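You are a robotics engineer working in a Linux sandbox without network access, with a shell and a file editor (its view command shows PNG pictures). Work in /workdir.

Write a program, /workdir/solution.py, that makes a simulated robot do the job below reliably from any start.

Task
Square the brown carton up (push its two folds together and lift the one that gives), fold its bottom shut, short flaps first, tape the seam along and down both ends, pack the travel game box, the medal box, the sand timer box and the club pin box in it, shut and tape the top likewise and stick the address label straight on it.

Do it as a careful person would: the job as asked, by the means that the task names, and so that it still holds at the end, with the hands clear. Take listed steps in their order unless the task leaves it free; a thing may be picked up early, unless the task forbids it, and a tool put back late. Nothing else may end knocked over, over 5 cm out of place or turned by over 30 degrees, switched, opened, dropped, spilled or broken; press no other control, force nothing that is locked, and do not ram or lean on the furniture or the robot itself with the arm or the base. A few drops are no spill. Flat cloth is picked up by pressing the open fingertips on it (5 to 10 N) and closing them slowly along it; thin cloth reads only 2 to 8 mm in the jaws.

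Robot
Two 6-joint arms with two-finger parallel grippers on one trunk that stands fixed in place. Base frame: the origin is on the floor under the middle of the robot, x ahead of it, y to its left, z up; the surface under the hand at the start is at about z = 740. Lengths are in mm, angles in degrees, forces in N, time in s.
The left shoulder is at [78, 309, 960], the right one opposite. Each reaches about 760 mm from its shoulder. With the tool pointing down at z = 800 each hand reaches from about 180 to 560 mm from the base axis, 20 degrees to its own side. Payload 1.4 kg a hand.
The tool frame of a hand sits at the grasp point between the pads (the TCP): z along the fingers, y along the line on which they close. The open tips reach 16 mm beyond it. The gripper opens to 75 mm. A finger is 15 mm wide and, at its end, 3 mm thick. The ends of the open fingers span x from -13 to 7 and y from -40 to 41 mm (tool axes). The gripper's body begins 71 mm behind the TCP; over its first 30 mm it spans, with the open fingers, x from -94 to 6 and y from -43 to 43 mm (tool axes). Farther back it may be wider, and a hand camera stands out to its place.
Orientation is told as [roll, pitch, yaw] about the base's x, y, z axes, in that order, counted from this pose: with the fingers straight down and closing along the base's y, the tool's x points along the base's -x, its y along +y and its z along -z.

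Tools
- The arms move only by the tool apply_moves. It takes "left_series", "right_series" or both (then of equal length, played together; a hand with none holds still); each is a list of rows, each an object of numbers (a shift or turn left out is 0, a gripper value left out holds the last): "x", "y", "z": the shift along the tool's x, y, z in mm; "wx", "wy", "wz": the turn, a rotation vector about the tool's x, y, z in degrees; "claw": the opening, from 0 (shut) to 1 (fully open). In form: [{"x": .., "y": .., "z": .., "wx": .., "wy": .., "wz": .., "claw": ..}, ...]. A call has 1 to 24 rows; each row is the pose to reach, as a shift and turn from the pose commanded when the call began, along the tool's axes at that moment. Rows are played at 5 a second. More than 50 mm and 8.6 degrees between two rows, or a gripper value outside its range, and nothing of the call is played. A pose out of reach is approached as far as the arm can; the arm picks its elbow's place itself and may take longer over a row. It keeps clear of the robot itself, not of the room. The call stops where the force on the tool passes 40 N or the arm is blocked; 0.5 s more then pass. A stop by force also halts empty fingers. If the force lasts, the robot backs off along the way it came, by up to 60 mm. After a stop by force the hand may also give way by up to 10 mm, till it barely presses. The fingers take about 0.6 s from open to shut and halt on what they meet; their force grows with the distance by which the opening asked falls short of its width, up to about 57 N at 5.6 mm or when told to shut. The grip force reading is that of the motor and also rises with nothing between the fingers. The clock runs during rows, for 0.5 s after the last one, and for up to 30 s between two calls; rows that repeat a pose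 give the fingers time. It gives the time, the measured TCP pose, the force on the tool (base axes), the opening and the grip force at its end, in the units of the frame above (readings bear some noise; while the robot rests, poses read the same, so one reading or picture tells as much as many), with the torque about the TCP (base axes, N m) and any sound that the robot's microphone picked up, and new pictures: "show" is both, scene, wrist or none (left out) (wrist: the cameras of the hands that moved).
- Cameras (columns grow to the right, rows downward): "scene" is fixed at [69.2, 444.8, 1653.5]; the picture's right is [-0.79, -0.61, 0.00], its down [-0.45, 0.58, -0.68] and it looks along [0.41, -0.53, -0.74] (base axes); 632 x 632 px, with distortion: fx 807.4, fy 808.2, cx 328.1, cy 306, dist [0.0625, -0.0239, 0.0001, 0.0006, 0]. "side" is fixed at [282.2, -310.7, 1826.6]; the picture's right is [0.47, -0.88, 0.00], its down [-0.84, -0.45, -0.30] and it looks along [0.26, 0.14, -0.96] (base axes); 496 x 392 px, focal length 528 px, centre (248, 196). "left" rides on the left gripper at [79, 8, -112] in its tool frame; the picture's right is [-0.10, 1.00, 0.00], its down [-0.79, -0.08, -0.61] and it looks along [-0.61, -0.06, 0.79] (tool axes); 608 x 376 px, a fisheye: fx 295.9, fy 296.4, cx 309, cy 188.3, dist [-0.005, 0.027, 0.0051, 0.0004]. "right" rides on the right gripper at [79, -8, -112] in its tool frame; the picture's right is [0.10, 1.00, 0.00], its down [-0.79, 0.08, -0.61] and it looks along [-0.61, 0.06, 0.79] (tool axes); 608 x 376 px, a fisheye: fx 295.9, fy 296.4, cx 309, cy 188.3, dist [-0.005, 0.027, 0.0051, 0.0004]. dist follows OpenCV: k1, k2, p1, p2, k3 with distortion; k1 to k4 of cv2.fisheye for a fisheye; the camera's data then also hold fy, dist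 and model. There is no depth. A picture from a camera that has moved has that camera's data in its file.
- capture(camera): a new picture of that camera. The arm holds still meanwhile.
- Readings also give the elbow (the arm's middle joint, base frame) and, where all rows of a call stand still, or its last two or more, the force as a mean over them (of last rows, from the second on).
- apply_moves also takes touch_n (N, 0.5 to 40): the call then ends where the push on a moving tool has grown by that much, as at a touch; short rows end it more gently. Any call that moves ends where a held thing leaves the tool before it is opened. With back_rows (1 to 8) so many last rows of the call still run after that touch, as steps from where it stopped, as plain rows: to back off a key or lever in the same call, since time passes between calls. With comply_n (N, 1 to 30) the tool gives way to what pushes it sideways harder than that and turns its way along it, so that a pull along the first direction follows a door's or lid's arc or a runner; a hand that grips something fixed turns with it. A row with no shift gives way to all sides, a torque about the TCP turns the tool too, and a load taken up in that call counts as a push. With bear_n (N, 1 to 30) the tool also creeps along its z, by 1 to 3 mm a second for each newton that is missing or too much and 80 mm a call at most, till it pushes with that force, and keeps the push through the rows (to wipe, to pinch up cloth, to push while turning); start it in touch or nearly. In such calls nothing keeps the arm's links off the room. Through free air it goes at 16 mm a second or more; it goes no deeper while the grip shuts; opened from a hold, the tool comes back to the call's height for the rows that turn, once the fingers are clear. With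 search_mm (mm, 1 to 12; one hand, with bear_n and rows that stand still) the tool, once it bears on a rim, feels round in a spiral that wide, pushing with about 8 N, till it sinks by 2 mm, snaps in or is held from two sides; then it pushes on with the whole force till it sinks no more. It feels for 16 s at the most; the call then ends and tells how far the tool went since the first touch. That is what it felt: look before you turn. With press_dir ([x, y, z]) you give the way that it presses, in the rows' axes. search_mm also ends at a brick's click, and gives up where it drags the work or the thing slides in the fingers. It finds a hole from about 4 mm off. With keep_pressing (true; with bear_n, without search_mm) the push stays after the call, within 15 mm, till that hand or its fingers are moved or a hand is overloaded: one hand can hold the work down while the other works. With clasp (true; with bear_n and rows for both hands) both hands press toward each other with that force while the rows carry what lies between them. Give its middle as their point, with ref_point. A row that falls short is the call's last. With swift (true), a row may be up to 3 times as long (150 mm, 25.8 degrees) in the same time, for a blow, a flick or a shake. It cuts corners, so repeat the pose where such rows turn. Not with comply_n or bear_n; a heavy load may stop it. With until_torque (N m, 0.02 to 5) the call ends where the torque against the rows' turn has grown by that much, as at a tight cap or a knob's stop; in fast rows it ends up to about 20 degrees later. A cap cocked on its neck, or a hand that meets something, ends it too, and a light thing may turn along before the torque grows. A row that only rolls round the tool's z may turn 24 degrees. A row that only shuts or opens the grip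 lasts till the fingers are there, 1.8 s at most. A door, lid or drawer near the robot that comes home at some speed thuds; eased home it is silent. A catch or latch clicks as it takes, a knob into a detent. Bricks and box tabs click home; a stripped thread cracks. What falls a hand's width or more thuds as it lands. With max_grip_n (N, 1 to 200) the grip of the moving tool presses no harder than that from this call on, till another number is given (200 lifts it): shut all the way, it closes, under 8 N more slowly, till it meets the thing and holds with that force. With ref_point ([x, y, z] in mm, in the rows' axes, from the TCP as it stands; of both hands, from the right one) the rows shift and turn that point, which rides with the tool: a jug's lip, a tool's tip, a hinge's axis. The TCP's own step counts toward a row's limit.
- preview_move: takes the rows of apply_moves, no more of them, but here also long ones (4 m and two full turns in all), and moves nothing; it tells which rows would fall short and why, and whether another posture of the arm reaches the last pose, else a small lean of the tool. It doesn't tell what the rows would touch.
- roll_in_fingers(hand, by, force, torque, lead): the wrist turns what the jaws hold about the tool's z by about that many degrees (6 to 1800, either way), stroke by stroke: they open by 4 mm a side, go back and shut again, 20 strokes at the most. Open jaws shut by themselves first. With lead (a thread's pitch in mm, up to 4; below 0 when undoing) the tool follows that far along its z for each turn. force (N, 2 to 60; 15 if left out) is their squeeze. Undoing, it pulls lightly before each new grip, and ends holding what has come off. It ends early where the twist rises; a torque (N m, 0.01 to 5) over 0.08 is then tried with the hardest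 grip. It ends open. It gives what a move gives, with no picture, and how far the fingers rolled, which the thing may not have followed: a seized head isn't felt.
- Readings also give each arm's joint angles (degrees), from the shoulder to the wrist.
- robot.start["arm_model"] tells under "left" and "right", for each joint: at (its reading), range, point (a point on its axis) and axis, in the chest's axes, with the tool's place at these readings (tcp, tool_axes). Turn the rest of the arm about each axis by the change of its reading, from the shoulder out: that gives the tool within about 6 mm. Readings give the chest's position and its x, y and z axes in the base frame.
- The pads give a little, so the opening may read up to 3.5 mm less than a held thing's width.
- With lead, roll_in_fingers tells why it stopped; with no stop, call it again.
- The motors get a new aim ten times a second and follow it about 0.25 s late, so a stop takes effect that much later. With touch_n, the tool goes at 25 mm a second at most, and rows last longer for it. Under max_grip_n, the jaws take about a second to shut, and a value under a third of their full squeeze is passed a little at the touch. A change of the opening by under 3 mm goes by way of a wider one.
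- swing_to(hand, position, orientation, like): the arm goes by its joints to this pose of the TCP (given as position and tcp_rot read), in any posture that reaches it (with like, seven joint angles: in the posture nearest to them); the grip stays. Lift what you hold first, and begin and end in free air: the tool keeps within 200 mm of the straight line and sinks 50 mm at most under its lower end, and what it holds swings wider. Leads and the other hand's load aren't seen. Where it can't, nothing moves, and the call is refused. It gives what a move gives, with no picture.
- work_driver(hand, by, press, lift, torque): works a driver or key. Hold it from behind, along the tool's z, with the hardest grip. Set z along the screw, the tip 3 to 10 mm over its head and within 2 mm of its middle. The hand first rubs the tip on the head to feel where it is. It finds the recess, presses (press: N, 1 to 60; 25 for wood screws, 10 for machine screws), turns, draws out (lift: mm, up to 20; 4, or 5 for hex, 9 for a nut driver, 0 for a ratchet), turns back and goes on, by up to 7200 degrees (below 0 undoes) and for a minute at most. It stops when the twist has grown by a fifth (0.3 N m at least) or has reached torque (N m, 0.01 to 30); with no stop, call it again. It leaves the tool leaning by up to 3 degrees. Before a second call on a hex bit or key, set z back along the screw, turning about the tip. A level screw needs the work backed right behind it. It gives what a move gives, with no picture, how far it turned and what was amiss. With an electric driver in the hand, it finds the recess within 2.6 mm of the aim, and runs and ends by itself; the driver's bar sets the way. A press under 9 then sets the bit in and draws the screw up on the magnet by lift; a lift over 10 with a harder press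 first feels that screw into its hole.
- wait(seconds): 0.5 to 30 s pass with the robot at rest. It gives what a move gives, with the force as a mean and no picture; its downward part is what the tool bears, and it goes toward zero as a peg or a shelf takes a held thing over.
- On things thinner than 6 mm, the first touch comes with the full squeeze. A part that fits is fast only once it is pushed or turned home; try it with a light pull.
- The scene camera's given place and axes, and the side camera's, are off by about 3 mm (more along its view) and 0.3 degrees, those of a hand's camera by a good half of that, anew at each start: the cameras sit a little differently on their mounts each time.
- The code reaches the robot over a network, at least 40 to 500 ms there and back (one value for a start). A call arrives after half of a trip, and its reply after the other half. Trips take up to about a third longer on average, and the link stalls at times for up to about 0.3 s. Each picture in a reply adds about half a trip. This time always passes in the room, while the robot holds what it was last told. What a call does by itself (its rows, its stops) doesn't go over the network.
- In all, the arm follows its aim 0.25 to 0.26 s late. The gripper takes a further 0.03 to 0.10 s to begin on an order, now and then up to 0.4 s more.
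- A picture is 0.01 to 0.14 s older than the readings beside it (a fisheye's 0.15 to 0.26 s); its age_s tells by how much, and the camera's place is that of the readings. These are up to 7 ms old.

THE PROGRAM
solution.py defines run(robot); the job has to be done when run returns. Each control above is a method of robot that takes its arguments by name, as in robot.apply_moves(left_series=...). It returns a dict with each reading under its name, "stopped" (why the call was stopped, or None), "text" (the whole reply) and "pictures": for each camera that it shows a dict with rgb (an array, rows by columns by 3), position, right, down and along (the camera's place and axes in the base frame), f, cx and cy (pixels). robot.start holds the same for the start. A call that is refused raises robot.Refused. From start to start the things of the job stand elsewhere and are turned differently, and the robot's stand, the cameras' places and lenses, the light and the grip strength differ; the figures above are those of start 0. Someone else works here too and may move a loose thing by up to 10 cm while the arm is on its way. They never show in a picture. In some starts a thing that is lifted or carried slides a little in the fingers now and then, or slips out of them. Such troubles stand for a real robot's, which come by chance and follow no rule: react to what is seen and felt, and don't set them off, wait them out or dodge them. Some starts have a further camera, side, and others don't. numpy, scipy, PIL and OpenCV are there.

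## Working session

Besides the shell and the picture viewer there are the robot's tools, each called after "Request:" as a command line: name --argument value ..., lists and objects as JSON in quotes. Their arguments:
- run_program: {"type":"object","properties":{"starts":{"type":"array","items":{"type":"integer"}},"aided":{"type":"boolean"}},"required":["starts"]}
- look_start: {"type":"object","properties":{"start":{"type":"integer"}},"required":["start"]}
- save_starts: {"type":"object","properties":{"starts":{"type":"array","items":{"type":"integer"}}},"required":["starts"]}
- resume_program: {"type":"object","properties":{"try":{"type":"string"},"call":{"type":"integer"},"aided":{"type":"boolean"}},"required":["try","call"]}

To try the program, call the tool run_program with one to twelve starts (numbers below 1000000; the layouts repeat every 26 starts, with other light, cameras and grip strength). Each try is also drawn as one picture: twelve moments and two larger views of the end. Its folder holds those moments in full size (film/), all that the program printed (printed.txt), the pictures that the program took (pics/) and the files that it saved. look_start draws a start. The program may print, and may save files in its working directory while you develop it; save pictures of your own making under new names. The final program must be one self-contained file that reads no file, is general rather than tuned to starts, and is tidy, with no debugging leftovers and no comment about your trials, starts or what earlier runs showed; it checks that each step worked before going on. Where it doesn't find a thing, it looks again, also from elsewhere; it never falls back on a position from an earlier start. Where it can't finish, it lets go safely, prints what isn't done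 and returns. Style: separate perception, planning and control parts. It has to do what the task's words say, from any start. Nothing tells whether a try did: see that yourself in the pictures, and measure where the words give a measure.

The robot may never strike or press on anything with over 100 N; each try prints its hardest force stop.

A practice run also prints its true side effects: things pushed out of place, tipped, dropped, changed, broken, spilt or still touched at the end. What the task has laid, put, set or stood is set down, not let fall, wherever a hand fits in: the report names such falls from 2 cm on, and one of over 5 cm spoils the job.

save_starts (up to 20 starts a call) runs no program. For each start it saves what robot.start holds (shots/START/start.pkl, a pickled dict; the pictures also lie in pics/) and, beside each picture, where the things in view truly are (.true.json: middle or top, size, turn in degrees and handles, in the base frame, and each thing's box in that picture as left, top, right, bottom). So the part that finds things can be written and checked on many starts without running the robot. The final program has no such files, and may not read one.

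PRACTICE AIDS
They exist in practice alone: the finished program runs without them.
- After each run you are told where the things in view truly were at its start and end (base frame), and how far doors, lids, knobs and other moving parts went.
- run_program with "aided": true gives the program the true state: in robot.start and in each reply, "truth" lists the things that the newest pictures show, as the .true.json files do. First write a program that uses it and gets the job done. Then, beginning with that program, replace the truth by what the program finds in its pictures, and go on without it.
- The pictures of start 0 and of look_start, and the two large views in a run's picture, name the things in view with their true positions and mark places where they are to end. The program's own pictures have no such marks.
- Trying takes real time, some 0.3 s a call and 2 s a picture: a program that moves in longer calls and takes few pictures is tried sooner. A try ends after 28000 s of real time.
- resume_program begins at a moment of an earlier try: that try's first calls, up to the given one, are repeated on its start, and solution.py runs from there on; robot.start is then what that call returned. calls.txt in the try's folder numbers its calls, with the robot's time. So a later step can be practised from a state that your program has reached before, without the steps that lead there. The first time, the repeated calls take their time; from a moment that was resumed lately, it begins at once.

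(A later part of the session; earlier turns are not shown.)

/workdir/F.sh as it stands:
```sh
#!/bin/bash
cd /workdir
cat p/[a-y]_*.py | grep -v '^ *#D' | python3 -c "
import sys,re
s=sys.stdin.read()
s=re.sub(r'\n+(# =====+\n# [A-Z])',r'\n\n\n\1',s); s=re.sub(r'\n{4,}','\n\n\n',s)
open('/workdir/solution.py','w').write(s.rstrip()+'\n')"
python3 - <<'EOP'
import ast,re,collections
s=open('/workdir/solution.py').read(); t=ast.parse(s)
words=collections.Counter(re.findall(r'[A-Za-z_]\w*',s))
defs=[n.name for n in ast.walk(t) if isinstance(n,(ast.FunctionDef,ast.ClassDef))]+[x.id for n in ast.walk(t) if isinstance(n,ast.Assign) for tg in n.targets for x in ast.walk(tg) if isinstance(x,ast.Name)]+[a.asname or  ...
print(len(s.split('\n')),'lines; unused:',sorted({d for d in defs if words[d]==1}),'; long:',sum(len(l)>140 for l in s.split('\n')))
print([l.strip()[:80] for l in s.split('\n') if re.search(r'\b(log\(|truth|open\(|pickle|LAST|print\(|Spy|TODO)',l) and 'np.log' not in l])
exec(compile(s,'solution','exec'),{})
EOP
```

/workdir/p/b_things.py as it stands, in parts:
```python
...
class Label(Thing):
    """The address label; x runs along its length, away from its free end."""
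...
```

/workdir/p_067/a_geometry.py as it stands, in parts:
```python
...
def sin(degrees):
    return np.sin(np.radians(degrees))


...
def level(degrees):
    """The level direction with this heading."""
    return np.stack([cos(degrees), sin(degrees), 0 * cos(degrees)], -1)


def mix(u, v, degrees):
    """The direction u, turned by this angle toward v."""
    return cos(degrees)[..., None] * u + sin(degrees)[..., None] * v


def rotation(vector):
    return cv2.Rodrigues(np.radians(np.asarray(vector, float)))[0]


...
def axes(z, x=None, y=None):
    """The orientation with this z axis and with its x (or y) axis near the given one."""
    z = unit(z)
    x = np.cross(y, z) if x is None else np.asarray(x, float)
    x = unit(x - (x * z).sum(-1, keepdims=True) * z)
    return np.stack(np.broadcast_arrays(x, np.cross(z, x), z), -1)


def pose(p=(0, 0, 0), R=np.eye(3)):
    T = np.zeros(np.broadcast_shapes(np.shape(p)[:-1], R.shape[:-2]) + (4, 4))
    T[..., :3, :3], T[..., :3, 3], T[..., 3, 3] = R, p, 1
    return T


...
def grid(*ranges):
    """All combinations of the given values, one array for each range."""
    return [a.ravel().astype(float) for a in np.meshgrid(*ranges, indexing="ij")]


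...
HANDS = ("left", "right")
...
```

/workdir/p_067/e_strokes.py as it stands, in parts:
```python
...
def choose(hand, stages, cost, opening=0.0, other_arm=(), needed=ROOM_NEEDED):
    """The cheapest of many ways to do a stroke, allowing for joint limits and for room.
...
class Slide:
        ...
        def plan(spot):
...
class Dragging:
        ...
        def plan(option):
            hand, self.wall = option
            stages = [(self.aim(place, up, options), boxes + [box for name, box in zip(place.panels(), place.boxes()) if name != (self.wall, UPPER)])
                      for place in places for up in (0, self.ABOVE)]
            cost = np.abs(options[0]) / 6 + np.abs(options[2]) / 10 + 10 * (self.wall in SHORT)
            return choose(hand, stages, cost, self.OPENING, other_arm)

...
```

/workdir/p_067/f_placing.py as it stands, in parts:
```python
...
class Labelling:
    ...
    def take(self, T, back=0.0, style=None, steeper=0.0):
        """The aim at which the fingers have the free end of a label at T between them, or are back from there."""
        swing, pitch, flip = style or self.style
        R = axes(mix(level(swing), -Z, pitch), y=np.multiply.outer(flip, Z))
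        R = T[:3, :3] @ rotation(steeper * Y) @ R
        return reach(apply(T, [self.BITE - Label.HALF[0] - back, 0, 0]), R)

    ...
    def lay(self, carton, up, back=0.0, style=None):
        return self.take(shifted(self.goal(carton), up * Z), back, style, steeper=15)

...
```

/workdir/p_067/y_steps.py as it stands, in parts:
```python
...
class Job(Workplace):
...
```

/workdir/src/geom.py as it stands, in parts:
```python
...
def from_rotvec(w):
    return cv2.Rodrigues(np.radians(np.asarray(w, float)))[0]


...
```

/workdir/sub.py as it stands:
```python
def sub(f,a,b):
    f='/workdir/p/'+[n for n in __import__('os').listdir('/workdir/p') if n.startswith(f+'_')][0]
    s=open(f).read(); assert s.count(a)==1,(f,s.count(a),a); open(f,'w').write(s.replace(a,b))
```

```bash
cd /workdir && cp -r p p_068 && python3 - <<'E'
from sub import sub
sub('f','''        options = grid(range(-40, 41, 10), range(15, 36, 5), (-1, 1))
''','''        options = swing, pitch, slope, _ = grid(range(-40, 41, 10), range(15, 36, 5), range(35, 51, 5), (-1, 1))
''')
sub('f','''        choice = choose("left", stages, np.abs(options[0]) / 2 + np.abs(options[1] - 20), self.OPENING, needed=2)
        self.style = [option[choice.index] for option in options]
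        self.straight_grasp = self.take(pose(), steeper=-self.style[1]).T      # lifted, the label lies along the fingers
''','''        choice = choose("left", stages, np.abs(swing) / 2 + (np.abs(pitch - 20) + slope - 35) / 2, self.OPENING, needed=2)
        self.style = [option[choice.index] for option in options]
        self.straight_grasp = self.take(pose(), pitch=0.0).T                   # lifted, the label lies along the fingers
        self.hover = (2 * Label.HALF[0] - self.BITE) * sin(slope[choice.index]) + 2      # its far end is just off the lid
''')
sub('f','''    def take(self, T, back=0.0, style=None, steeper=0.0):
        """The aim at which the fingers have the free end of a label at T between them, or are back from there."""
        swing, pitch, flip = style or self.style
        R = axes(mix(level(swing), -Z, pitch), y=np.multiply.outer(flip, Z))
        R = T[:3, :3] @ rotation(steeper * Y) @ R
''','''    def take(self, T, back=0.0, style=None, pitch=None):
        """The aim at which the fingers have the free end of a label at T between them, or are back from there.

        However the hand is swung aside, its pads stay parallel to the label's width, so that it bends and does not twist.
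        """
        swing, usual_pitch, _, flip = style or self.style
        bend = rotation(np.multiply.outer(usual_pitch if pitch is None else pitch, Y))
        R = T[:3, :3] @ bend @ axes(level(swing), y=np.multiply.outer(flip, Z))
''')
sub('f','''back, style, steeper=15)''','''back, style, pitch=(style or self.style)[2])''')
sub('y','''"left": plan.lay(self.carton, 70)}, dict.fromkeys(HANDS, 0))''','''"left": plan.lay(self.carton, plan.hover + 22)},
                      dict.fromkeys(HANDS, 0))''')
sub('y','''plan.lay(carton, 48, -6)''','''plan.lay(carton, plan.hover, -6)''')
sub('y','''plan.lay(carton, 33, -6)''','''plan.lay(carton, plan.hover - 15, -6)''')
E
grep -n "^def rotation" -A6 p/a_*.py; grep -n "^def axes" -A14 p/a_*.py; grep -n "^def grid" -A5 p/a_*.py; cat dry.py
```

```text
68:def rotation(vector):
69-    return cv2.Rodrigues(np.radians(np.asarray(vector, float)))[0]
70-
71-
72:def rotation_vector(R):
73-    return Rotation.from_matrix(R[..., :3, :3]).as_rotvec(degrees=True)
74-
75-
76-def angle_between(A, B):
77-    """The angle between two orientations (or stacks of them)."""
78-    trace = (A[..., :3, :3] * B[..., :3, :3]).sum((-1, -2))
82:def axes(z, x=None, y=None):
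83-    """The orientation with this z axis and with its x (or y) axis near the given one."""
84-    z = unit(z)
85-    x = np.cross(y, z) if x is None else np.asarray(x, float)
86-    x = unit(x - (x * z).sum(-1, keepdims=True) * z)
87-    return np.stack(np.broadcast_arrays(x, np.cross(z, x), z), -1)
88-
89-
90-def pose(p=(0, 0, 0), R=np.eye(3)):
91-    T = np.zeros(np.broadcast_shapes(np.shape(p)[:-1], R.shape[:-2]) + (4, 4))
92-    T[..., :3, :3], T[..., :3, 3], T[..., 3, 3] = R, p, 1
93-    return T
94-
95-
96-def on_table(x, y, z, yaw):
124:def grid(*ranges):
125-    """All combinations of the given values, one array for each range."""
126-    return [a.ravel().astype(float) for a in np.meshgrid(*ranges, indexing="ij")]
127-
128-
129-Box = namedtuple("Box", "T half round", defaults=[False])       # a round box is a cylinder about its z
exec(open('/workdir/t_plan.py').read().split("def one(")[0])
import traceback
def log(*a):
    if VERB: print(*a)
def truth_of(n): return ''
class Mock:
    Refused=KeyError
    def __init__(s): s.start=pickle.load(open('/workdir/shots/19/start.pkl','rb')); s.state={**s.start,'stopped':None,'text':'heard rip snap'}; s.n=0; s.t=0; s.pics=0
    def apply_moves(s,**k): s.n+=1; s.t+=.7+.2*len(k.get('left_series') or k['right_series']); return s.state
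    def wait(s,seconds): s.n+=1; s.t+=seconds; return s.state
_play=Arms.play
def play(self,paths,openings=None,**o):
    _play(self,paths,openings,**o); st=self.robot.state
    for h in paths: st[h+'_joint angles']=np.insert(joint_angles(h,self.aim[h].T),2,0)
    for h,w in (openings or {}).items(): st[h+'_width']=max(w,self.robot.between.get(h,0) if w==0 else 0)
Arms.play=play
def look(self,*c,**k): self.robot.pics+=len(c); return []
Arms.look=look; Arms.feel=lambda *a:None
def observe(self,name,loose=None,cameras=('scene',*HANDS)): self.arms.look(*cameras); return 0
shows_label=lambda *a:1; locate=lambda g,*a:g[0]
tape_share=lambda *a: 1; locate_close=lambda t,*a:t
Workplace.observe=observe; Workplace.check_grasp=lambda s,h:None
_pick=Workplace.pick
def pick(self,name,hand,grasp,width,*a,**k):
    self.arms.robot.between={hand:width}; _pick(self,name,hand,grasp,width,*a,**k); self.arms.robot.between={}
    OUT.append(f"{name[:2]}{hand[0].upper()}")
Workplace.pick=pick
_slide=Job.slide
def slide(self,goal): OUT.append('S'+P(self.carton.T)+P(goal.T)); _slide(self,goal)
Job.slide=slide
_lt=Job.lay_tape
Job.lay_tape=lambda s,p,c:(_lt(s,p,c),True)[1]
if os.path.exists('/workdir/dry_patch.py'): exec(open('/workdir/dry_patch.py').read())
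def one(s):
    global OUT
    OUT=[f'{s:2d}']; t0=time.process_time(); r=Mock(); r.between={}; job=Job(r); th,job.table=layout(s)
    job.things={CARTON:th['carton'],GUN:th['gun'],LABEL:th['label'],**{n:th[n] for n in Item.SIZES}}
    if os.environ.get('PERT'):
        g=np.random.default_rng(s+100*int(os.environ['PERT'])); common=g.normal(0,6,3)*[1,1,0]; job.table=job.table._replace(edge=job.table.edge+5*g.integers(-2,3))
        job.things={n:t.changed(T=shifted(t.T,common+g.normal(0,2,3)*[1,1,0])@pose(R=rotation(g.normal(0,1)*Z))) for n,t in job.things.items()}
    for h in HANDS: job.arms.travel(h,Aim(Posture(h,SURVEY[h][0]).tool),UNSEEN,opening=0)
    for name,step in job.steps()[1:]:
        try: step()
        except Exception as e:
            tb=traceback.extract_tb(e.__traceback__)
            OUT.append(f'FAIL [{name}] {e!r} '+'>'.join(f"{f.name}" for f in tb[1:])+f":{tb[-1].lineno}"); break
    print(OUT[0],job.place and P(job.place.T)+P(job.spot.T),*OUT[1:],f'| {r.n} calls {r.pics} pics {r.t:.0f}s cpu {time.process_time()-t0:.0f}',flush=True); return job
VERB=len(sys.argv)>2
if __name__=='__main__':
    for s in eval(sys.argv[1]): one(s)
```

```bash
cd /workdir && python3 - <<'E'
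from sub import sub
sub('f','''        bend = rotation(np.multiply.outer(usual_pitch if pitch is None else pitch, Y))
''','''        bend = Rotation.from_rotvec(np.multiply.outer(usual_pitch if pitch is None else pitch, Y), degrees=True).as_matrix()
''')
E
cp dry_patch.py dry_patch.bak 2>/dev/null; cat dry_patch.py 2>/dev/null | head; cat >> dry_patch.py <<'E'
_tl=Job.take_label
def tl(self): _tl(self); OUT.insert(1,'L'+str([int(v) for v in self.labelling.style]))
Job.take_label=tl
E
nproc; export OMP_NUM_THREADS=1; time (for k in 0 1 2 3; do PERT=2 timeout 400 python3 dry.py "list(range(26))[$k::4]" > d$k.txt 2>&1 & done; wait); sort -n d0.txt d1.txt d2.txt d3.txt | sed 's/  */ /g' | cut -c1-200
```

```text
2
 0 (435,-220, -50)(435,-175, -95) L[0, 20, 40, -1] meR saL taR taR S(435,-220, -50)(435,-175, -95) trL trR meL meR saL saR clL clR taR taR | 578 calls 193 pics 1157s cpu 20
 1 (405,-220, -50)(405,-175, -95) L[0, 20, 40, -1] trL taR taR S(405,-220, -50)(405,-175, -95) trL trR meL meR saL saR clL clR taR taR | 568 calls 188 pics 1158s cpu 20
 2 (405,-220, -50)(405,-175, -95) L[0, 30, 40, 1] trL meL taR taR S(405,-220, -50)(405,-175, -95) trL trR meL meR saL saR clL clR taR taR | 580 calls 193 pics 1171s cpu 20
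 3 (405,-220, -50)(405,-175, -95) L[0, 30, 35, 1] trL meL S(449,-187, -92)(429,-187, -82) taR taR S(405,-220, -50)(405,-175, -95) trL trR meL meR saL saR clL clR taR taR | 591 calls 199 pics 1211s cpu
 4 (405,-220, -50)(405,-175, -95) L[0, 20, 40, 1] trL meL saL clL S(501,-218, -9)(461,-218, -82) taR taR S(405,-220, -50)(405,-175, -95) trL trR meL meR saL saR clL clR taR taR | 613 calls 209 pics 12
 5 (405,-220, -50)(405,-175, -95) L[0, 20, 40, 1] meL S(523,-175, -77)(503,-155, -82) taR taR S(405,-220, -50)(405,-175, -95) trL trR meL meR saL saR clL clR taR taR | 576 calls 194 pics 1170s cpu 21
 6 (405,-220, -50)(405,-175, -95) L[0, 20, 40, 1] trR meL taR taR S(405,-220, -50)(405,-175, -95) trL trR meL meR saL saR clL clR taR taR | 581 calls 193 pics 1173s cpu 21
 7 (405,-220, -50)(405,-175, -95) L[0, 25, 40, 1] trL meL taR taR S(405,-220, -50)(405,-175, -95) trL trR meL meR saL saR clL clR taR taR | 577 calls 193 pics 1164s cpu 21
 8 (405,-220, -50)(405,-175, -95) L[0, 20, 40, 1] trL S(441,-144, -52)(441,-144, -82) taR taR S(405,-220, -50)(405,-175, -95) trL trR meL meR saL saR clL clR taR | 562 calls 190 pics 1147s cpu 20
 9 (455,-220, -50)(455,-175, -95) L[0, 20, 40, 1] trR meL clL taR taR S(455,-220, -50)(455,-175, -95) trL trR meL meR saL saR clL clR taR taR | 590 calls 198 pics 1191s cpu 20
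10 (405,-220, -50)(405,-175, -95) L[-30, 35, 35, 1] trL meR clL S(484,-335, -73)(464,-295, -88) taR taR S(405,-220, -50)(405,-175, -95) trL trR meL meR saL saR clL clR taR taR | 599 calls 204 pics 120
11 (405,-220, -50)(405,-175, -95) L[0, 20, 40, 1] trL meL taR taR S(405,-220, -50)(405,-175, -95) trL trR meL meR saL saR clL clR taR taR | 582 calls 193 pics 1171s cpu 20
12 (405,-220, -50)(405,-175, -95) L[0, 20, 40, 1] trL saL clL S(440,-287, -75)(440,-287, -94) taR S(405,-220, -50)(405,-175, -95) trL trR meL meR saL saR clL clR taR | 577 calls 196 pics 1175s cpu 20
13 (405,-220, -50)(405,-175, -95) L[0, 20, 40, 1] trL meL saL clL taR S(405,-220, -50)(405,-175, -95) trL trR meL meR saL saR clR clR taR | 581 calls 195 pics 1176s cpu 21
14 (405,-220, -50)(405,-175, -95) L[0, 20, 40, -1] meL saL clL taR taR S(405,-220, -50)(405,-175, -95) trL trR meL meR saL saR clL clR taR taR | 590 calls 198 pics 1177s cpu 21
15 (405,-220, -50)(405,-175, -95) L[0, 20, 40, 1] trL meR saL S(477,-295, -87)(477,-295, -88) taR taR S(405,-220, -50)(405,-175, -95) trL trR meL meR saL saR clL clR taR taR | 606 calls 204 pics 1242s
16 (405,-220, -50)(405,-175, -95) L[0, 20, 40, 1] trL saL taR taR S(405,-220, -50)(405,-175, -95) trL trR meL meR saL saR clR taR taR | 568 calls 188 pics 1150s cpu 20
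17 (405,-220, -50)(405,-175, -95) L[0, 20, 40, 1] trR meL saL clR S(492,-336, -76)(472,-316, -94) taR clL S(405,-220, -50)(405,-175, -95) clL trL trR meL meR saL saR clL clR taR | 613 calls 211 pics 1
18 (405,-220, -50)(405,-175, -90) L[-40, 20, 50, 1] trR meL saL clL S(538,-323, -75)(438,-263, -82) taR taR S(405,-220, -50)(405,-175, -90) trL trR meL meR saL saR clL clR taR taR | 611 calls 209 pics
19 (405,-220, -50)(390,-190, -85) L[0, 20, 40, 1] trL meR clL taR S(405,-220, -50)(390,-190, -85) trL trR meL meR saR clL clR taR | 561 calls 185 pics 1151s cpu 21
20 (405,-220, -50)(405,-175, -95) L[0, 20, 40, -1] trR meL clL taR taR S(405,-220, -50)(405,-175, -95) trL trR meL meR saL saR clR taR taR | 579 calls 193 pics 1166s cpu 21
21 (405,-220, -50)(390,-175, -85) L[0, 35, 40, -1] trL meL saL clL S(428,-312, -82)(408,-272, -82) taR taR S(405,-220, -50)(390,-175, -85) trL trR meL meR saL saR clL clR taR taR | 615 calls 209 pics 
22 (405,-220, -50)(405,-175, -95) L[0, 25, 40, -1] trL clL S(421,-264, -48)(421,-264, -88) taR taR S(405,-220, -50)(405,-175, -95) trL trR meR saL saR clL clR taR taR | 571 calls 194 pics 1153s cpu 21
23 (405,-220, -50)(405,-175, -95) L[0, 20, 40, -1] trL meL clL S(519,-247, -21)(519,-157, -21) S(519,-157, -21)(499,-137, -82) taR taR S(405,-220, -50)(405,-175, -95) trL trR meL meR saL saR clL clR t
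24 (405,-220, -50)(405,-175, -95) L[0, 20, 40, 1] trR meL taR taR S(405,-220, -50)(405,-175, -95) trL trR meL meR saL saR clL clR taR taR | 582 calls 193 pics 1169s cpu 20
25 (405,-220, -50)(405,-175, -95) L[0, 25, 40, 1] trL saL S(523,-236, -68)(463,-176, -82) taR taR S(405,-220, -50)(405,-175, -95) trL trR meL meR saL saR clL clR taR taR | 592 calls 199 pics 1196s cpu
real	4m46.272s
user	9m18.017s
sys	0m2.272s
```

```bash
cd /workdir && python3 - <<'E'
from sub import sub
sub('f','''np.abs(swing) / 2 + (np.abs(pitch - 20) + slope - 35) / 2,''','''np.abs(swing) / 2 + np.abs(pitch - 20) / 2 + slope - 35,''')
E
export OMP_NUM_THREADS=1; (PERT=3 timeout 100 python3 dry.py "[2,18]" > d0.txt 2>&1 & PERT=3 timeout 100 python3 dry.py "[4,10]" > d1.txt 2>&1; wait); cat d0.txt d1.txt | sed 's/  */ /g' | cut -c1-230; ./F.sh; diff solution_068.py solution.py; ls runs | grep -o "start[0-9]*" | sort -u | tr -d 'a-z' | sort -n | tr '\n' ' '
```

```text
 2 (405,-220, -50)(405,-175, -95) L[0, 35, 35, 1] trL meL taR taR S(405,-220, -50)(405,-175, -95) trL trR meL meR saL saR clL clR taR taR | 580 calls 193 pics 1168s cpu 21
18 (405,-220, -50)(405,-175, -90) L[-30, 20, 35, 1] trR meL saL clL S(537,-314, -75)(437,-274, -82) taR taR S(405,-220, -50)(405,-175, -90) trL trR meL meR saL saR clL clR taR taR | 616 calls 209 pics 1238s cpu 27
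 4 (405,-220, -50)(405,-175, -95) L[0, 20, 35, 1] trL meL saL clL S(488,-221, -9)(448,-221, -82) taR taR S(405,-220, -50)(405,-175, -95) trL trR meL meR saL saR clL clR taR taR | 613 calls 209 pics 1226s cpu 22
10 (405,-220, -50)(405,-175, -95) L[-10, 35, 35, 1] trL meR clL S(492,-332, -73)(472,-292, -88) taR taR S(405,-220, -50)(405,-175, -95) trL trR meL meR saL saR clL clR taR taR | 603 calls 204 pics 1225s cpu 22
3026 lines; unused: [] ; long: 3
['# Colours by u = log(red / green), v = log(blue / green) and the brightest chann', 'print(f"    starting afresh: {trouble}")', 'print(f"{job.arms.reading[\'time\']:4.0f} s: {name}")', 'print(f"Could not {name}: {trouble}. Not done: {\'; \'.join(left for left, _ in st', 'print("The carton is packed, taped and labelled.")']
1868c1868
<         options = grid(range(-40, 41, 10), range(15, 36, 5), (-1, 1))
---
>         options = swing, pitch, slope, _ = grid(range(-40, 41, 10), range(15, 36, 5), range(35, 51, 5), (-1, 1))
1872c1872
<         choice = choose("left", stages, np.abs(options[0]) / 2 + np.abs(options[1] - 20), self.OPENING, needed=2)
---
>         choice = choose("left", stages, np.abs(swing) / 2 + np.abs(pitch - 20) / 2 + slope - 35, self.OPENING, needed=2)
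1874c1874,1875
<         self.straight_grasp = self.take(pose(), steeper=-self.style[1]).T      # lifted, the label lies along the fingers
---
>         self.straight_grasp = self.take(pose(), pitch=0.0).T                   # lifted, the label lies along the fingers
>         self.hover = (2 * Label.HALF[0] - self.BITE) * sin(slope[choice.index]) + 2      # its far end is just off the lid
1879,1883c1880,1887
<     def take(self, T, back=0.0, style=None, steeper=0.0):
<         """The aim at which the fingers have the free end of a label at T between them, or are back from there."""
<         swing, pitch, flip = style or self.style
<         R = axes(mix(level(swing), -Z, pitch), y=np.multiply.outer(flip, Z))
<         R = T[:3, :3] @ rotation(steeper * Y) @ R
---
>     def take(self, T, back=0.0, style=None, pitch=None):
>         """The aim at which the fingers have the free end of a label at T between them, or are back from there.
> 
>         However the hand is swung aside, its pads stay parallel to the label's width, so that it bends and does not twist.
>         """
>         swing, usual_pitch, _, flip = style or self.style
>         bend = Rotation.from_rotvec(np.multiply.outer(usual_pitch if pitch is None else pitch, Y), degrees=True).as_matrix()
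>         R = T[:3, :3] @ bend @ axes(level(swing), y=np.multiply.outer(flip, Z))
1890c1894
<         return self.take(shifted(self.goal(carton), up * Z), back, style, steeper=15)
---
>         return self.take(shifted(self.goal(carton), up * Z), back, style, pitch=(style or self.style)[2])
2923c2927,2928
<         self.approach(CARTON, {"right": plan.press(self.carton, 30, 0, 55), "left": plan.lay(self.carton, 70)}, dict.fromkeys(HANDS, 0))
---
>         self.approach(CARTON, {"right": plan.press(self.carton, 30, 0, 55), "left": plan.lay(self.carton, plan.hover + 22)},
>                       dict.fromkeys(HANDS, 0))
2925,2926c2930,2931
<         arms.settle({"left": plan.lay(carton, 48, -6), "right": plan.press(carton, 30, 0, 55)})
<         arms.move({"left": [plan.lay(carton, 33, -6), plan.lay(carton, 8)]}, step=6, rest=1)
---
>         arms.settle({"left": plan.lay(carton, plan.hover, -6), "right": plan.press(carton, 30, 0, 55)})
>         arms.move({"left": [plan.lay(carton, plan.hover - 15, -6), plan.lay(carton, 8)]}, step=6, rest=1)
2 14 19 26 27 28 30 32 33 36 37 38 42 46 47 48 51 52 62 70 75 78 84 86 99 104 107 108 109 110 111 113 115 116 119 121 125 200 201 202 203 204 205 206 207 208 209 210 211 
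```

Request:
run_program --starts '[212,218,226,236]' --aided false

```text
start 212: the program ran to its end; ended at 1817 s after 1095 calls; force stops 0; side effects: none; picture: runs/069_start212/film.png
truly, at the start (base frame, mm): brown carton middle [421.0, -206.0, 742.0], turned -9.0 degrees; travel game box middle [501.0, 105.0, 757.0], turned -81.0 degrees; brown carton inside top [414.0, -250.0, 818.0], turned -9.0 degrees; medal box middle [407.0, 8.0, 753.0], turned -93.0 degrees; sand timer box middle [375.0, 100.0, 757.0], turned -91.0 degrees; club pin box middle [328.0, -12.0, 752.0], turned -16.0 degrees; address label middle [589.0, 47.0, 815.0], turned -87.0 degrees; brown carton left bottom flap middle [373.0, -284.0, 748.0], turned to 0.0 degrees (shut 90.0, open 0.0); brown carton left wall middle [387.0, -200.0, 748.0], turned to 2.0 degrees (shut 90.0, open 0.0); brown carton front bottom flap middle [407.0, -293.0, 742.0], turned to 0.0 degrees (shut 90.0, open 0.0); brown carton left top flap middle [400.0, -116.0, 748.0], turned to 0.0 degrees (shut 90.0, open 0.0); brown carton front top flap middle [436.0, -118.0, 742.0], turned to 0.0 degrees (shut 90.0, open 0.0); brown carton back bottom flap middle [555.0, -317.0, 751.0], turned to 0.0 degrees (shut 90.0, open 0.0); brown carton back wall middle [569.0, -230.0, 751.0], turned to 178.0 degrees (shut 90.0, open 0.0); brown carton back top flap middle [584.0, -142.0, 751.0], turned to 0.0 degrees (shut 90.0, open 0.0); brown carton right top flap middle [618.0, -152.0, 744.0], turned to -0.0 degrees (shut 90.0, open 0.0)
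truly, at the end (base frame, mm): brown carton middle [458.0, -164.0, 792.0], turned -47.0 degrees; travel game box middle [427.0, -196.0, 764.0], turned 135.0 degrees; brown carton inside top [402.0, -217.0, 748.0], turned -47.0 degrees; medal box middle [436.0, -186.0, 794.0], turned 136.0 degrees; sand timer box middle [376.0, -239.0, 763.0], turned 136.0 degrees; club pin box middle [388.0, -244.0, 791.0], turned 134.0 degrees; address label middle [377.0, -246.0, 845.0], turned -134.0 degrees; brown carton back top flap middle [378.0, -248.0, 843.0], turned to 90.2 degrees (shut 90.0, open 0.0); brown carton back wall middle [350.0, -274.0, 792.0], turned to 92.6 degrees (shut 90.0, open 0.0); brown carton left top flap middle [355.0, -164.0, 837.0], turned to 93.8 degrees (shut 90.0, open 0.0); brown carton right top flap middle [453.0, -274.0, 834.0], turned to 97.1 degrees (shut 90.0, open 0.0); brown carton front top flap middle [430.0, -190.0, 843.0], turned to 90.3 degrees (shut 90.0, open 0.0); brown carton left wall middle [327.0, -138.0, 792.0], turned to 87.4 degrees (shut 90.0, open 0.0); brown carton back bottom flap middle [378.0, -248.0, 742.0], turned to 90.0 degrees (shut 90.0, open 0.0); brown carton right wall middle [480.0, -301.0, 792.0], turned to 87.4 degrees (shut 90.0, open 0.0); brown carton left bottom flap middle [355.0, -164.0, 745.0], turned to 89.7 degrees (shut 90.0, open 0.0)
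truly, parts that move: brown carton left bottom flap turns from 90 (shut) to 0 (open) degrees: 0 at the start, 0 to 163 on the way, 89.7 at the end; brown carton left wall turns from 90 (shut) to 0 (open) degrees: 2 at the start, 2 to 135 on the way, 87.4 at the end; brown carton front bottom flap turns from 90 (shut) to 0 (open) degrees: 0 at the start, -0.6 to 90.5 on the way, 90 at the end; brown carton left top flap turns from 90 (shut) to 0 (open) degrees: 0 at the start, 0 to 160.8 on the way, 93.8 at the end; brown carton front top flap turns from 90 (shut) to 0 (open) degrees: 0 at the start, -0.3 to 90.4 on the way, 90.3 at the end; brown carton back bottom flap turns from 90 (shut) to 0 (open) degrees: 0 at the start, 0 to 90.5 on the way, 90 at the end; brown carton back wall turns from 90 (shut) to 0 (open) degrees: 178 at the start, 45 to 178 on the way, 92.6 at the end; brown carton back top flap turns from 90 (shut) to 0 (open) degrees: 0 at the start, -0.4 to 90.5 on the way, 90.2 at the end
   0 s: find the things
  53 s: square the carton up
 302 s: stand it bottom up
 333 s: fold the short flaps of the bottom
 482 s: fold the long flaps of the bottom
 591 s: tape the bottom
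    starting afresh: the tape does not hold the lid from end to end
 918 s: put the tape gun down
 938 s: turn it over
1023 s: pack the travel game box
1136 s: pack the medal box
1205 s: pack the sand timer box
1278 s: pack the club pin box
1346 s: fold the short flaps of the top
1499 s: fold the long flaps of the top
1564 s: tape the top
1685 s: put the tape gun down
1704 s: put the tape gun back
1732 s: take the label
1753 s: lay the label on the lid
1772 s: press the label on
1807 s: take the hands clear
The carton is packed, taped and labelled.

start 218: the program ran to its end; ended at 1468 s after 985 calls; force stops 0; side effects: none; picture: runs/069_start218/film.png
truly, at the start (base frame, mm): brown carton middle [470.0, -261.0, 742.0], turned -74.0 degrees; travel game box middle [527.0, -18.0, 757.0], turned -80.0 degrees; brown carton inside top [427.0, -273.0, 818.0], turned -74.0 degrees; medal box middle [678.0, -156.0, 753.0], turned -158.0 degrees; sand timer box middle [355.0, 165.0, 757.0], turned -100.0 degrees; club pin box middle [404.0, 36.0, 752.0], turned -37.0 degrees; address label middle [624.0, -24.0, 815.0], turned -71.0 degrees; brown carton left bottom flap middle [378.0, -250.0, 748.0], turned to 0.0 degrees (shut 90.0, open 0.0); brown carton front bottom flap middle [384.0, -285.0, 742.0], turned to 0.0 degrees (shut 90.0, open 0.0); brown carton left wall middle [460.0, -227.0, 748.0], turned to 2.0 degrees (shut 90.0, open 0.0); brown carton back bottom flap middle [424.0, -429.0, 751.0], turned to 0.0 degrees (shut 90.0, open 0.0); brown carton back wall middle [510.0, -405.0, 751.0], turned to 178.0 degrees (shut 90.0, open 0.0); brown carton left top flap middle [542.0, -204.0, 748.0], turned to 0.0 degrees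 (shut 90.0, open 0.0); brown carton front top flap middle [555.0, -237.0, 742.0], turned to 0.0 degrees (shut 90.0, open 0.0); brown carton back top flap middle [595.0, -381.0, 751.0], turned to 0.0 degrees (shut 90.0, open 0.0)
truly, at the end (base frame, mm): brown carton middle [459.0, -163.0, 792.0], turned -49.0 degrees; sand timer box middle [374.0, -235.0, 763.0], turned 132.0 degrees; club pin box middle [385.0, -240.0, 791.0], turned 131.0 degrees; address label middle [372.0, -246.0, 845.0], turned -139.0 degrees; brown carton back top flap middle [376.0, -244.0, 843.0], turned to 90.1 degrees (shut 90.0, open 0.0); brown carton back wall middle [348.0, -269.0, 792.0], turned to 92.6 degrees (shut 90.0, open 0.0); brown carton left top flap middle [355.0, -160.0, 835.0], turned to 95.6 degrees (shut 90.0, open 0.0); brown carton right top flap middle [451.0, -273.0, 836.0], turned to 95.3 degrees (shut 90.0, open 0.0); brown carton front top flap middle [430.0, -188.0, 843.0], turned to 90.4 degrees (shut 90.0, open 0.0); brown carton left wall middle [329.0, -132.0, 792.0], turned to 87.4 degrees (shut 90.0, open 0.0); brown carton back bottom flap middle [376.0, -244.0, 742.0], turned to 90.0 degrees (shut 90.0, open 0.0); brown carton right wall middle [477.0, -300.0, 792.0], turned to 87.4 degrees (shut 90.0, open 0.0); brown carton left bottom flap middle [356.0, -160.0, 745.0], turned to 89.7 degrees (shut 90.0, open 0.0); brown carton right bottom flap middle [451.0, -273.0, 745.0], turned to 89.7 degrees (shut 90.0, open 0.0)
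truly, parts that move: brown carton left bottom flap turns from 90 (shut) to 0 (open) degrees: 0 at the start, 0 to 162.9 on the way, 89.7 at the end; brown carton front bottom flap turns from 90 (shut) to 0 (open) degrees: 0 at the start, -0.9 to 90.5 on the way, 90 at the end; brown carton left wall turns from 90 (shut) to 0 (open) degrees: 2 at the start, 2 to 135 on the way, 87.4 at the end; brown carton back bottom flap turns from 90 (shut) to 0 (open) degrees: 0 at the start, -0.1 to 90.8 on the way, 90 at the end; brown carton back wall turns from 90 (shut) to 0 (open) degrees: 178 at the start, 45 to 178 on the way, 92.6 at the end; brown carton left top flap turns from 90 (shut) to 0 (open) degrees: 0 at the start, -1.4 to 161.6 on the way, 95.6 at the end; brown carton front top flap turns from 90 (shut) to 0 (open) degrees: 0 at the start, -0.2 to 90.4 on the way, 90.4 at the end; brown carton back top flap turns from 90 (shut) to 0 (open) degrees: 0 at the start, -0.6 to 90.5 on the way, 90.1 at the end
   0 s: find the things
  48 s: square the carton up
 269 s: stand it bottom up
 296 s: fold the short flaps of the bottom
 428 s: fold the long flaps of the bottom
 525 s: tape the bottom
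 656 s: put the tape gun down
 673 s: turn it over
 743 s: pack the travel game box
 839 s: pack the medal box
 906 s: pack the sand timer box
    starting afresh: the sand timer box has moved
    starting afresh: the sand timer box is not between the fingers
1010 s: pack the club pin box
1045 s: fold the short flaps of the top
1175 s: fold the long flaps of the top
1234 s: tape the top
1343 s: put the tape gun down
1358 s: put the tape gun back
1383 s: take the label
1409 s: lay the label on the lid
1428 s: press the label on
1459 s: take the hands clear
The carton is packed, taped and labelled.

start 226: the program ran to its end; ended at 2058 s after 1258 calls; force stops 0; side effects: none; picture: runs/069_start226/film.png
truly, at the start (base frame, mm): brown carton middle [509.0, -246.0, 742.0], turned -73.0 degrees; travel game box middle [467.0, -25.0, 757.0], turned -80.0 degrees; brown carton inside top [467.0, -259.0, 818.0], turned -73.0 degrees; medal box middle [383.0, -106.0, 753.0], turned -8.0 degrees; sand timer box middle [366.0, 21.0, 757.0], turned 56.0 degrees; club pin box middle [426.0, 141.0, 752.0], turned -32.0 degrees; address label middle [556.0, 9.0, 815.0], turned -77.0 degrees; brown carton left bottom flap middle [418.0, -237.0, 748.0], turned to 0.0 degrees (shut 90.0, open 0.0); brown carton front bottom flap middle [424.0, -272.0, 742.0], turned to 0.0 degrees (shut 90.0, open 0.0); brown carton left wall middle [499.0, -213.0, 748.0], turned to 2.0 degrees (shut 90.0, open 0.0); brown carton back bottom flap middle [468.0, -416.0, 751.0], turned to 0.0 degrees (shut 90.0, open 0.0); brown carton back wall middle [553.0, -390.0, 751.0], turned to 178.0 degrees (shut 90.0, open 0.0); brown carton left top flap middle [580.0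, -188.0, 748.0], turned to 0.0 degrees (shut 90.0, open 0.0); brown carton front top flap middle [594.0, -221.0, 742.0], turned to 0.0 degrees (shut 90.0, open 0.0); brown carton back top flap middle [638.0, -364.0, 751.0], turned to 0.0 degrees (shut 90.0, open 0.0); label feeder middle [590.0, 18.0, 777.0], turned -77.0 degrees
truly, at the end (base frame, mm): brown carton middle [458.0, -193.0, 792.0], turned -47.0 degrees; travel game box middle [425.0, -223.0, 764.0], turned 138.0 degrees; medal box middle [435.0, -216.0, 794.0], turned 139.0 degrees; sand timer box middle [370.0, -258.0, 763.0], turned -47.0 degrees; club pin box middle [390.0, -260.0, 791.0], turned 134.0 degrees; address label middle [556.0, 10.0, 815.0], turned -77.0 degrees; brown carton back top flap middle [341.0, -291.0, 882.0], turned to 1.2 degrees (shut 90.0, open 0.0); brown carton back wall middle [340.0, -292.0, 793.0], turned to 87.6 degrees (shut 90.0, open 0.0); brown carton left top flap middle [348.0, -189.0, 837.0], turned to 93.9 degrees (shut 90.0, open 0.0); brown carton right top flap middle [454.0, -300.0, 861.0], turned to 55.5 degrees (shut 90.0, open 0.0); brown carton front top flap middle [457.0, -193.0, 881.0], turned to 0.8 degrees (shut 90.0, open 0.0); brown carton left wall middle [323.0, -160.0, 793.0], turned to 92.4 degrees (shut 90.0, open 0.0); brown carton back bottom flap middle [368.0, -266.0, 742.0], turned to 89.8 degrees (shut 90.0, open 0.0); brown carton right wall middle [474.0, -325.0, 793.0], turned to 92.4 degrees (shut 90.0, open 0.0); brown carton right bottom flap middle [450.0, -295.0, 746.0], turned to 89.7 degrees (shut 90.0, open 0.0); red tape gun middle [434.0, -644.0, 769.0], turned 28.0 degrees
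truly, parts that move: brown carton left bottom flap turns from 90 (shut) to 0 (open) degrees: 0 at the start, 0 to 162.5 on the way, 89.7 at the end; brown carton front bottom flap turns from 90 (shut) to 0 (open) degrees: 0 at the start, -0.3 to 90.5 on the way, 89.9 at the end; brown carton left wall turns from 90 (shut) to 0 (open) degrees: 2 at the start, 2 to 135 on the way, 92.4 at the end; brown carton back bottom flap turns from 90 (shut) to 0 (open) degrees: 0 at the start, 0 to 90.5 on the way, 89.8 at the end; brown carton back wall turns from 90 (shut) to 0 (open) degrees: 178 at the start, 45 to 178 on the way, 87.6 at the end; brown carton left top flap turns from 90 (shut) to 0 (open) degrees: 0 at the start, 0 to 162.6 on the way, 93.9 at the end; brown carton front top flap turns from 90 (shut) to 0 (open) degrees: 0 at the start, -0.3 to 8.3 on the way, 0.8 at the end; brown carton back top flap turns from 90 (shut) to 0 (open) degrees: 0 at the start, -3.9 to 9.2 on the way, 1.2 at the end
   0 s: find the things
  54 s: square the carton up
 309 s: stand it bottom up
 338 s: fold the short flaps of the bottom
 493 s: fold the long flaps of the bottom
 593 s: tape the bottom
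 745 s: put the tape gun down
 765 s: turn it over
 853 s: pack the travel game box
 969 s: pack the medal box
1044 s: pack the sand timer box
1110 s: pack the club pin box
1189 s: fold the short flaps of the top
1325 s: fold the long flaps of the top
    starting afresh: stopped in row 1 (left hand): the arm was blocked; the commanded pose is now the measured one
    starting afresh: stopped in row 1 (left hand): the arm was blocked; the commanded pose is now the measured one
    starting afresh: stopped in row 1 (left hand): the arm was blocked; the commanded pose is now the measured one
    starting afresh: stopped in row 2 (left hand): the arm was blocked (hand on something outside); the commanded pose is now the measured one
    starting afresh: stopped in row 1 (left hand): the arm was blocked; the commanded pose is now the measured one
    starting afresh: stopped in row 1 (left hand): the arm was blocked; the commanded pose is now the measured one
    starting afresh: a flap does not stay folded
    starting afresh: stopped in row 2 (left hand): the arm was blocked; the commanded pose is now the measured one
Could not fold the long flaps of the top: a flap does not stay folded. Not done: fold the long flaps of the top; tape the top; put the tape gun down; put the tape gun back; take the label; lay the label on the lid; press the label on; take the hands clear.

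start 236: the program ran to its end; ended at 1588 s after 950 calls; force stops 0; side effects: none; picture: runs/069_start236/film.png
truly, at the start (base frame, mm): brown carton middle [382.0, -167.0, 742.0], turned -88.0 degrees; travel game box middle [379.0, 27.0, 757.0], turned -18.0 degrees; brown carton inside top [337.0, -169.0, 818.0], turned -88.0 degrees; medal box middle [262.0, 83.0, 753.0], turned -108.0 degrees; sand timer box middle [281.0, 183.0, 757.0], turned 102.0 degrees; club pin box middle [408.0, 209.0, 752.0], turned 37.0 degrees; address label middle [557.0, 58.0, 815.0], turned -67.0 degrees; brown carton left bottom flap middle [295.0, -135.0, 748.0], turned to 0.0 degrees (shut 90.0, open 0.0); brown carton front bottom flap middle [293.0, -170.0, 742.0], turned to 0.0 degrees (shut 90.0, open 0.0); brown carton left wall middle [380.0, -132.0, 748.0], turned to 2.0 degrees (shut 90.0, open 0.0); label feeder middle [590.0, 72.0, 777.0], turned -67.0 degrees; brown carton left top flap middle [465.0, -129.0, 748.0], turned to 0.0 degrees (shut 90.0, open 0.0); brown carton back bottom flap middle [298.0, -320.0, 751.0], turned to 0.0 degrees (shut 90.0, open 0.0); brown carton front top flap middle [470.0, -164.0, 742.0], turned to 0.0 degrees (shut 90.0, open 0.0); brown carton back wall middle [387.0, -317.0, 751.0], turned to 178.0 degrees (shut 90.0, open 0.0); brown carton right bottom flap middle [304.0, -355.0, 744.0], turned to -0.0 degrees (shut 90.0, open 0.0)
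truly, at the end (base frame, mm): brown carton middle [472.0, -164.0, 792.0], turned -47.0 degrees; travel game box middle [444.0, -203.0, 764.0], turned 134.0 degrees; medal box middle [450.0, -190.0, 794.0], turned 138.0 degrees; sand timer box middle [394.0, -242.0, 764.0], turned -45.0 degrees; club pin box middle [400.0, -241.0, 793.0], turned -46.0 degrees; address label middle [391.0, -243.0, 845.0], turned -136.0 degrees; brown carton back top flap middle [391.0, -246.0, 843.0], turned to 89.9 degrees (shut 90.0, open 0.0); brown carton back wall middle [363.0, -272.0, 792.0], turned to 91.6 degrees (shut 90.0, open 0.0); brown carton left top flap middle [368.0, -163.0, 835.0], turned to 96.6 degrees (shut 90.0, open 0.0); brown carton right top flap middle [467.0, -272.0, 839.0], turned to 89.7 degrees (shut 90.0, open 0.0); brown carton front top flap middle [444.0, -190.0, 844.0], turned to 89.3 degrees (shut 90.0, open 0.0); brown carton left wall middle [341.0, -136.0, 792.0], turned to 88.4 degrees (shut 90.0, open 0.0); brown carton back bottom flap middle [390.0, -246.0, 742.0], turned to 90.0 degrees (shut 90.0, open 0.0); brown carton right wall middle [494.0, -300.0, 792.0], turned to 88.4 degrees (shut 90.0, open 0.0); brown carton left bottom flap middle [368.0, -163.0, 745.0], turned to 89.7 degrees (shut 90.0, open 0.0); brown carton right bottom flap middle [467.0, -272.0, 745.0], turned to 89.7 degrees (shut 90.0, open 0.0)
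truly, parts that move: brown carton left bottom flap turns from 90 (shut) to 0 (open) degrees: 0 at the start, 0 to 162.5 on the way, 89.7 at the end; brown carton front bottom flap turns from 90 (shut) to 0 (open) degrees: 0 at the start, -0.7 to 90.4 on the way, 90 at the end; brown carton left wall turns from 90 (shut) to 0 (open) degrees: 2 at the start, 2 to 133.7 on the way, 88.4 at the end; brown carton left top flap turns from 90 (shut) to 0 (open) degrees: 0 at the start, 0 to 161.9 on the way, 96.6 at the end; brown carton back bottom flap turns from 90 (shut) to 0 (open) degrees: 0 at the start, -0.1 to 90.4 on the way, 90 at the end; brown carton front top flap turns from 90 (shut) to 0 (open) degrees: 0 at the start, -0.6 to 89.4 on the way, 89.3 at the end; brown carton back wall turns from 90 (shut) to 0 (open) degrees: 178 at the start, 46.3 to 178 on the way, 91.6 at the end; brown carton right bottom flap turns from 90 (shut) to 0 (open) degrees: -0 at the start, -0 to 161.8 on the way, 89.7 at the end
   0 s: find the things
  52 s: square the carton up
 199 s: stand it bottom up
 234 s: fold the short flaps of the bottom
 374 s: fold the long flaps of the bottom
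 476 s: tape the bottom
 622 s: put the tape gun down
 642 s: turn it over
 725 s: pack the travel game box
 840 s: pack the medal box
 909 s: pack the sand timer box
    starting afresh: the fingers do not get round the sand timer box
1046 s: pack the club pin box
1113 s: fold the short flaps of the top
1258 s: fold the long flaps of the top
1325 s: tape the top
1452 s: put the tape gun down
1470 s: put the tape gun back
1497 s: take the label
1522 s: lay the label on the lid
1543 s: press the label on
1578 s: take the hands clear
The carton is packed, taped and labelled.
```

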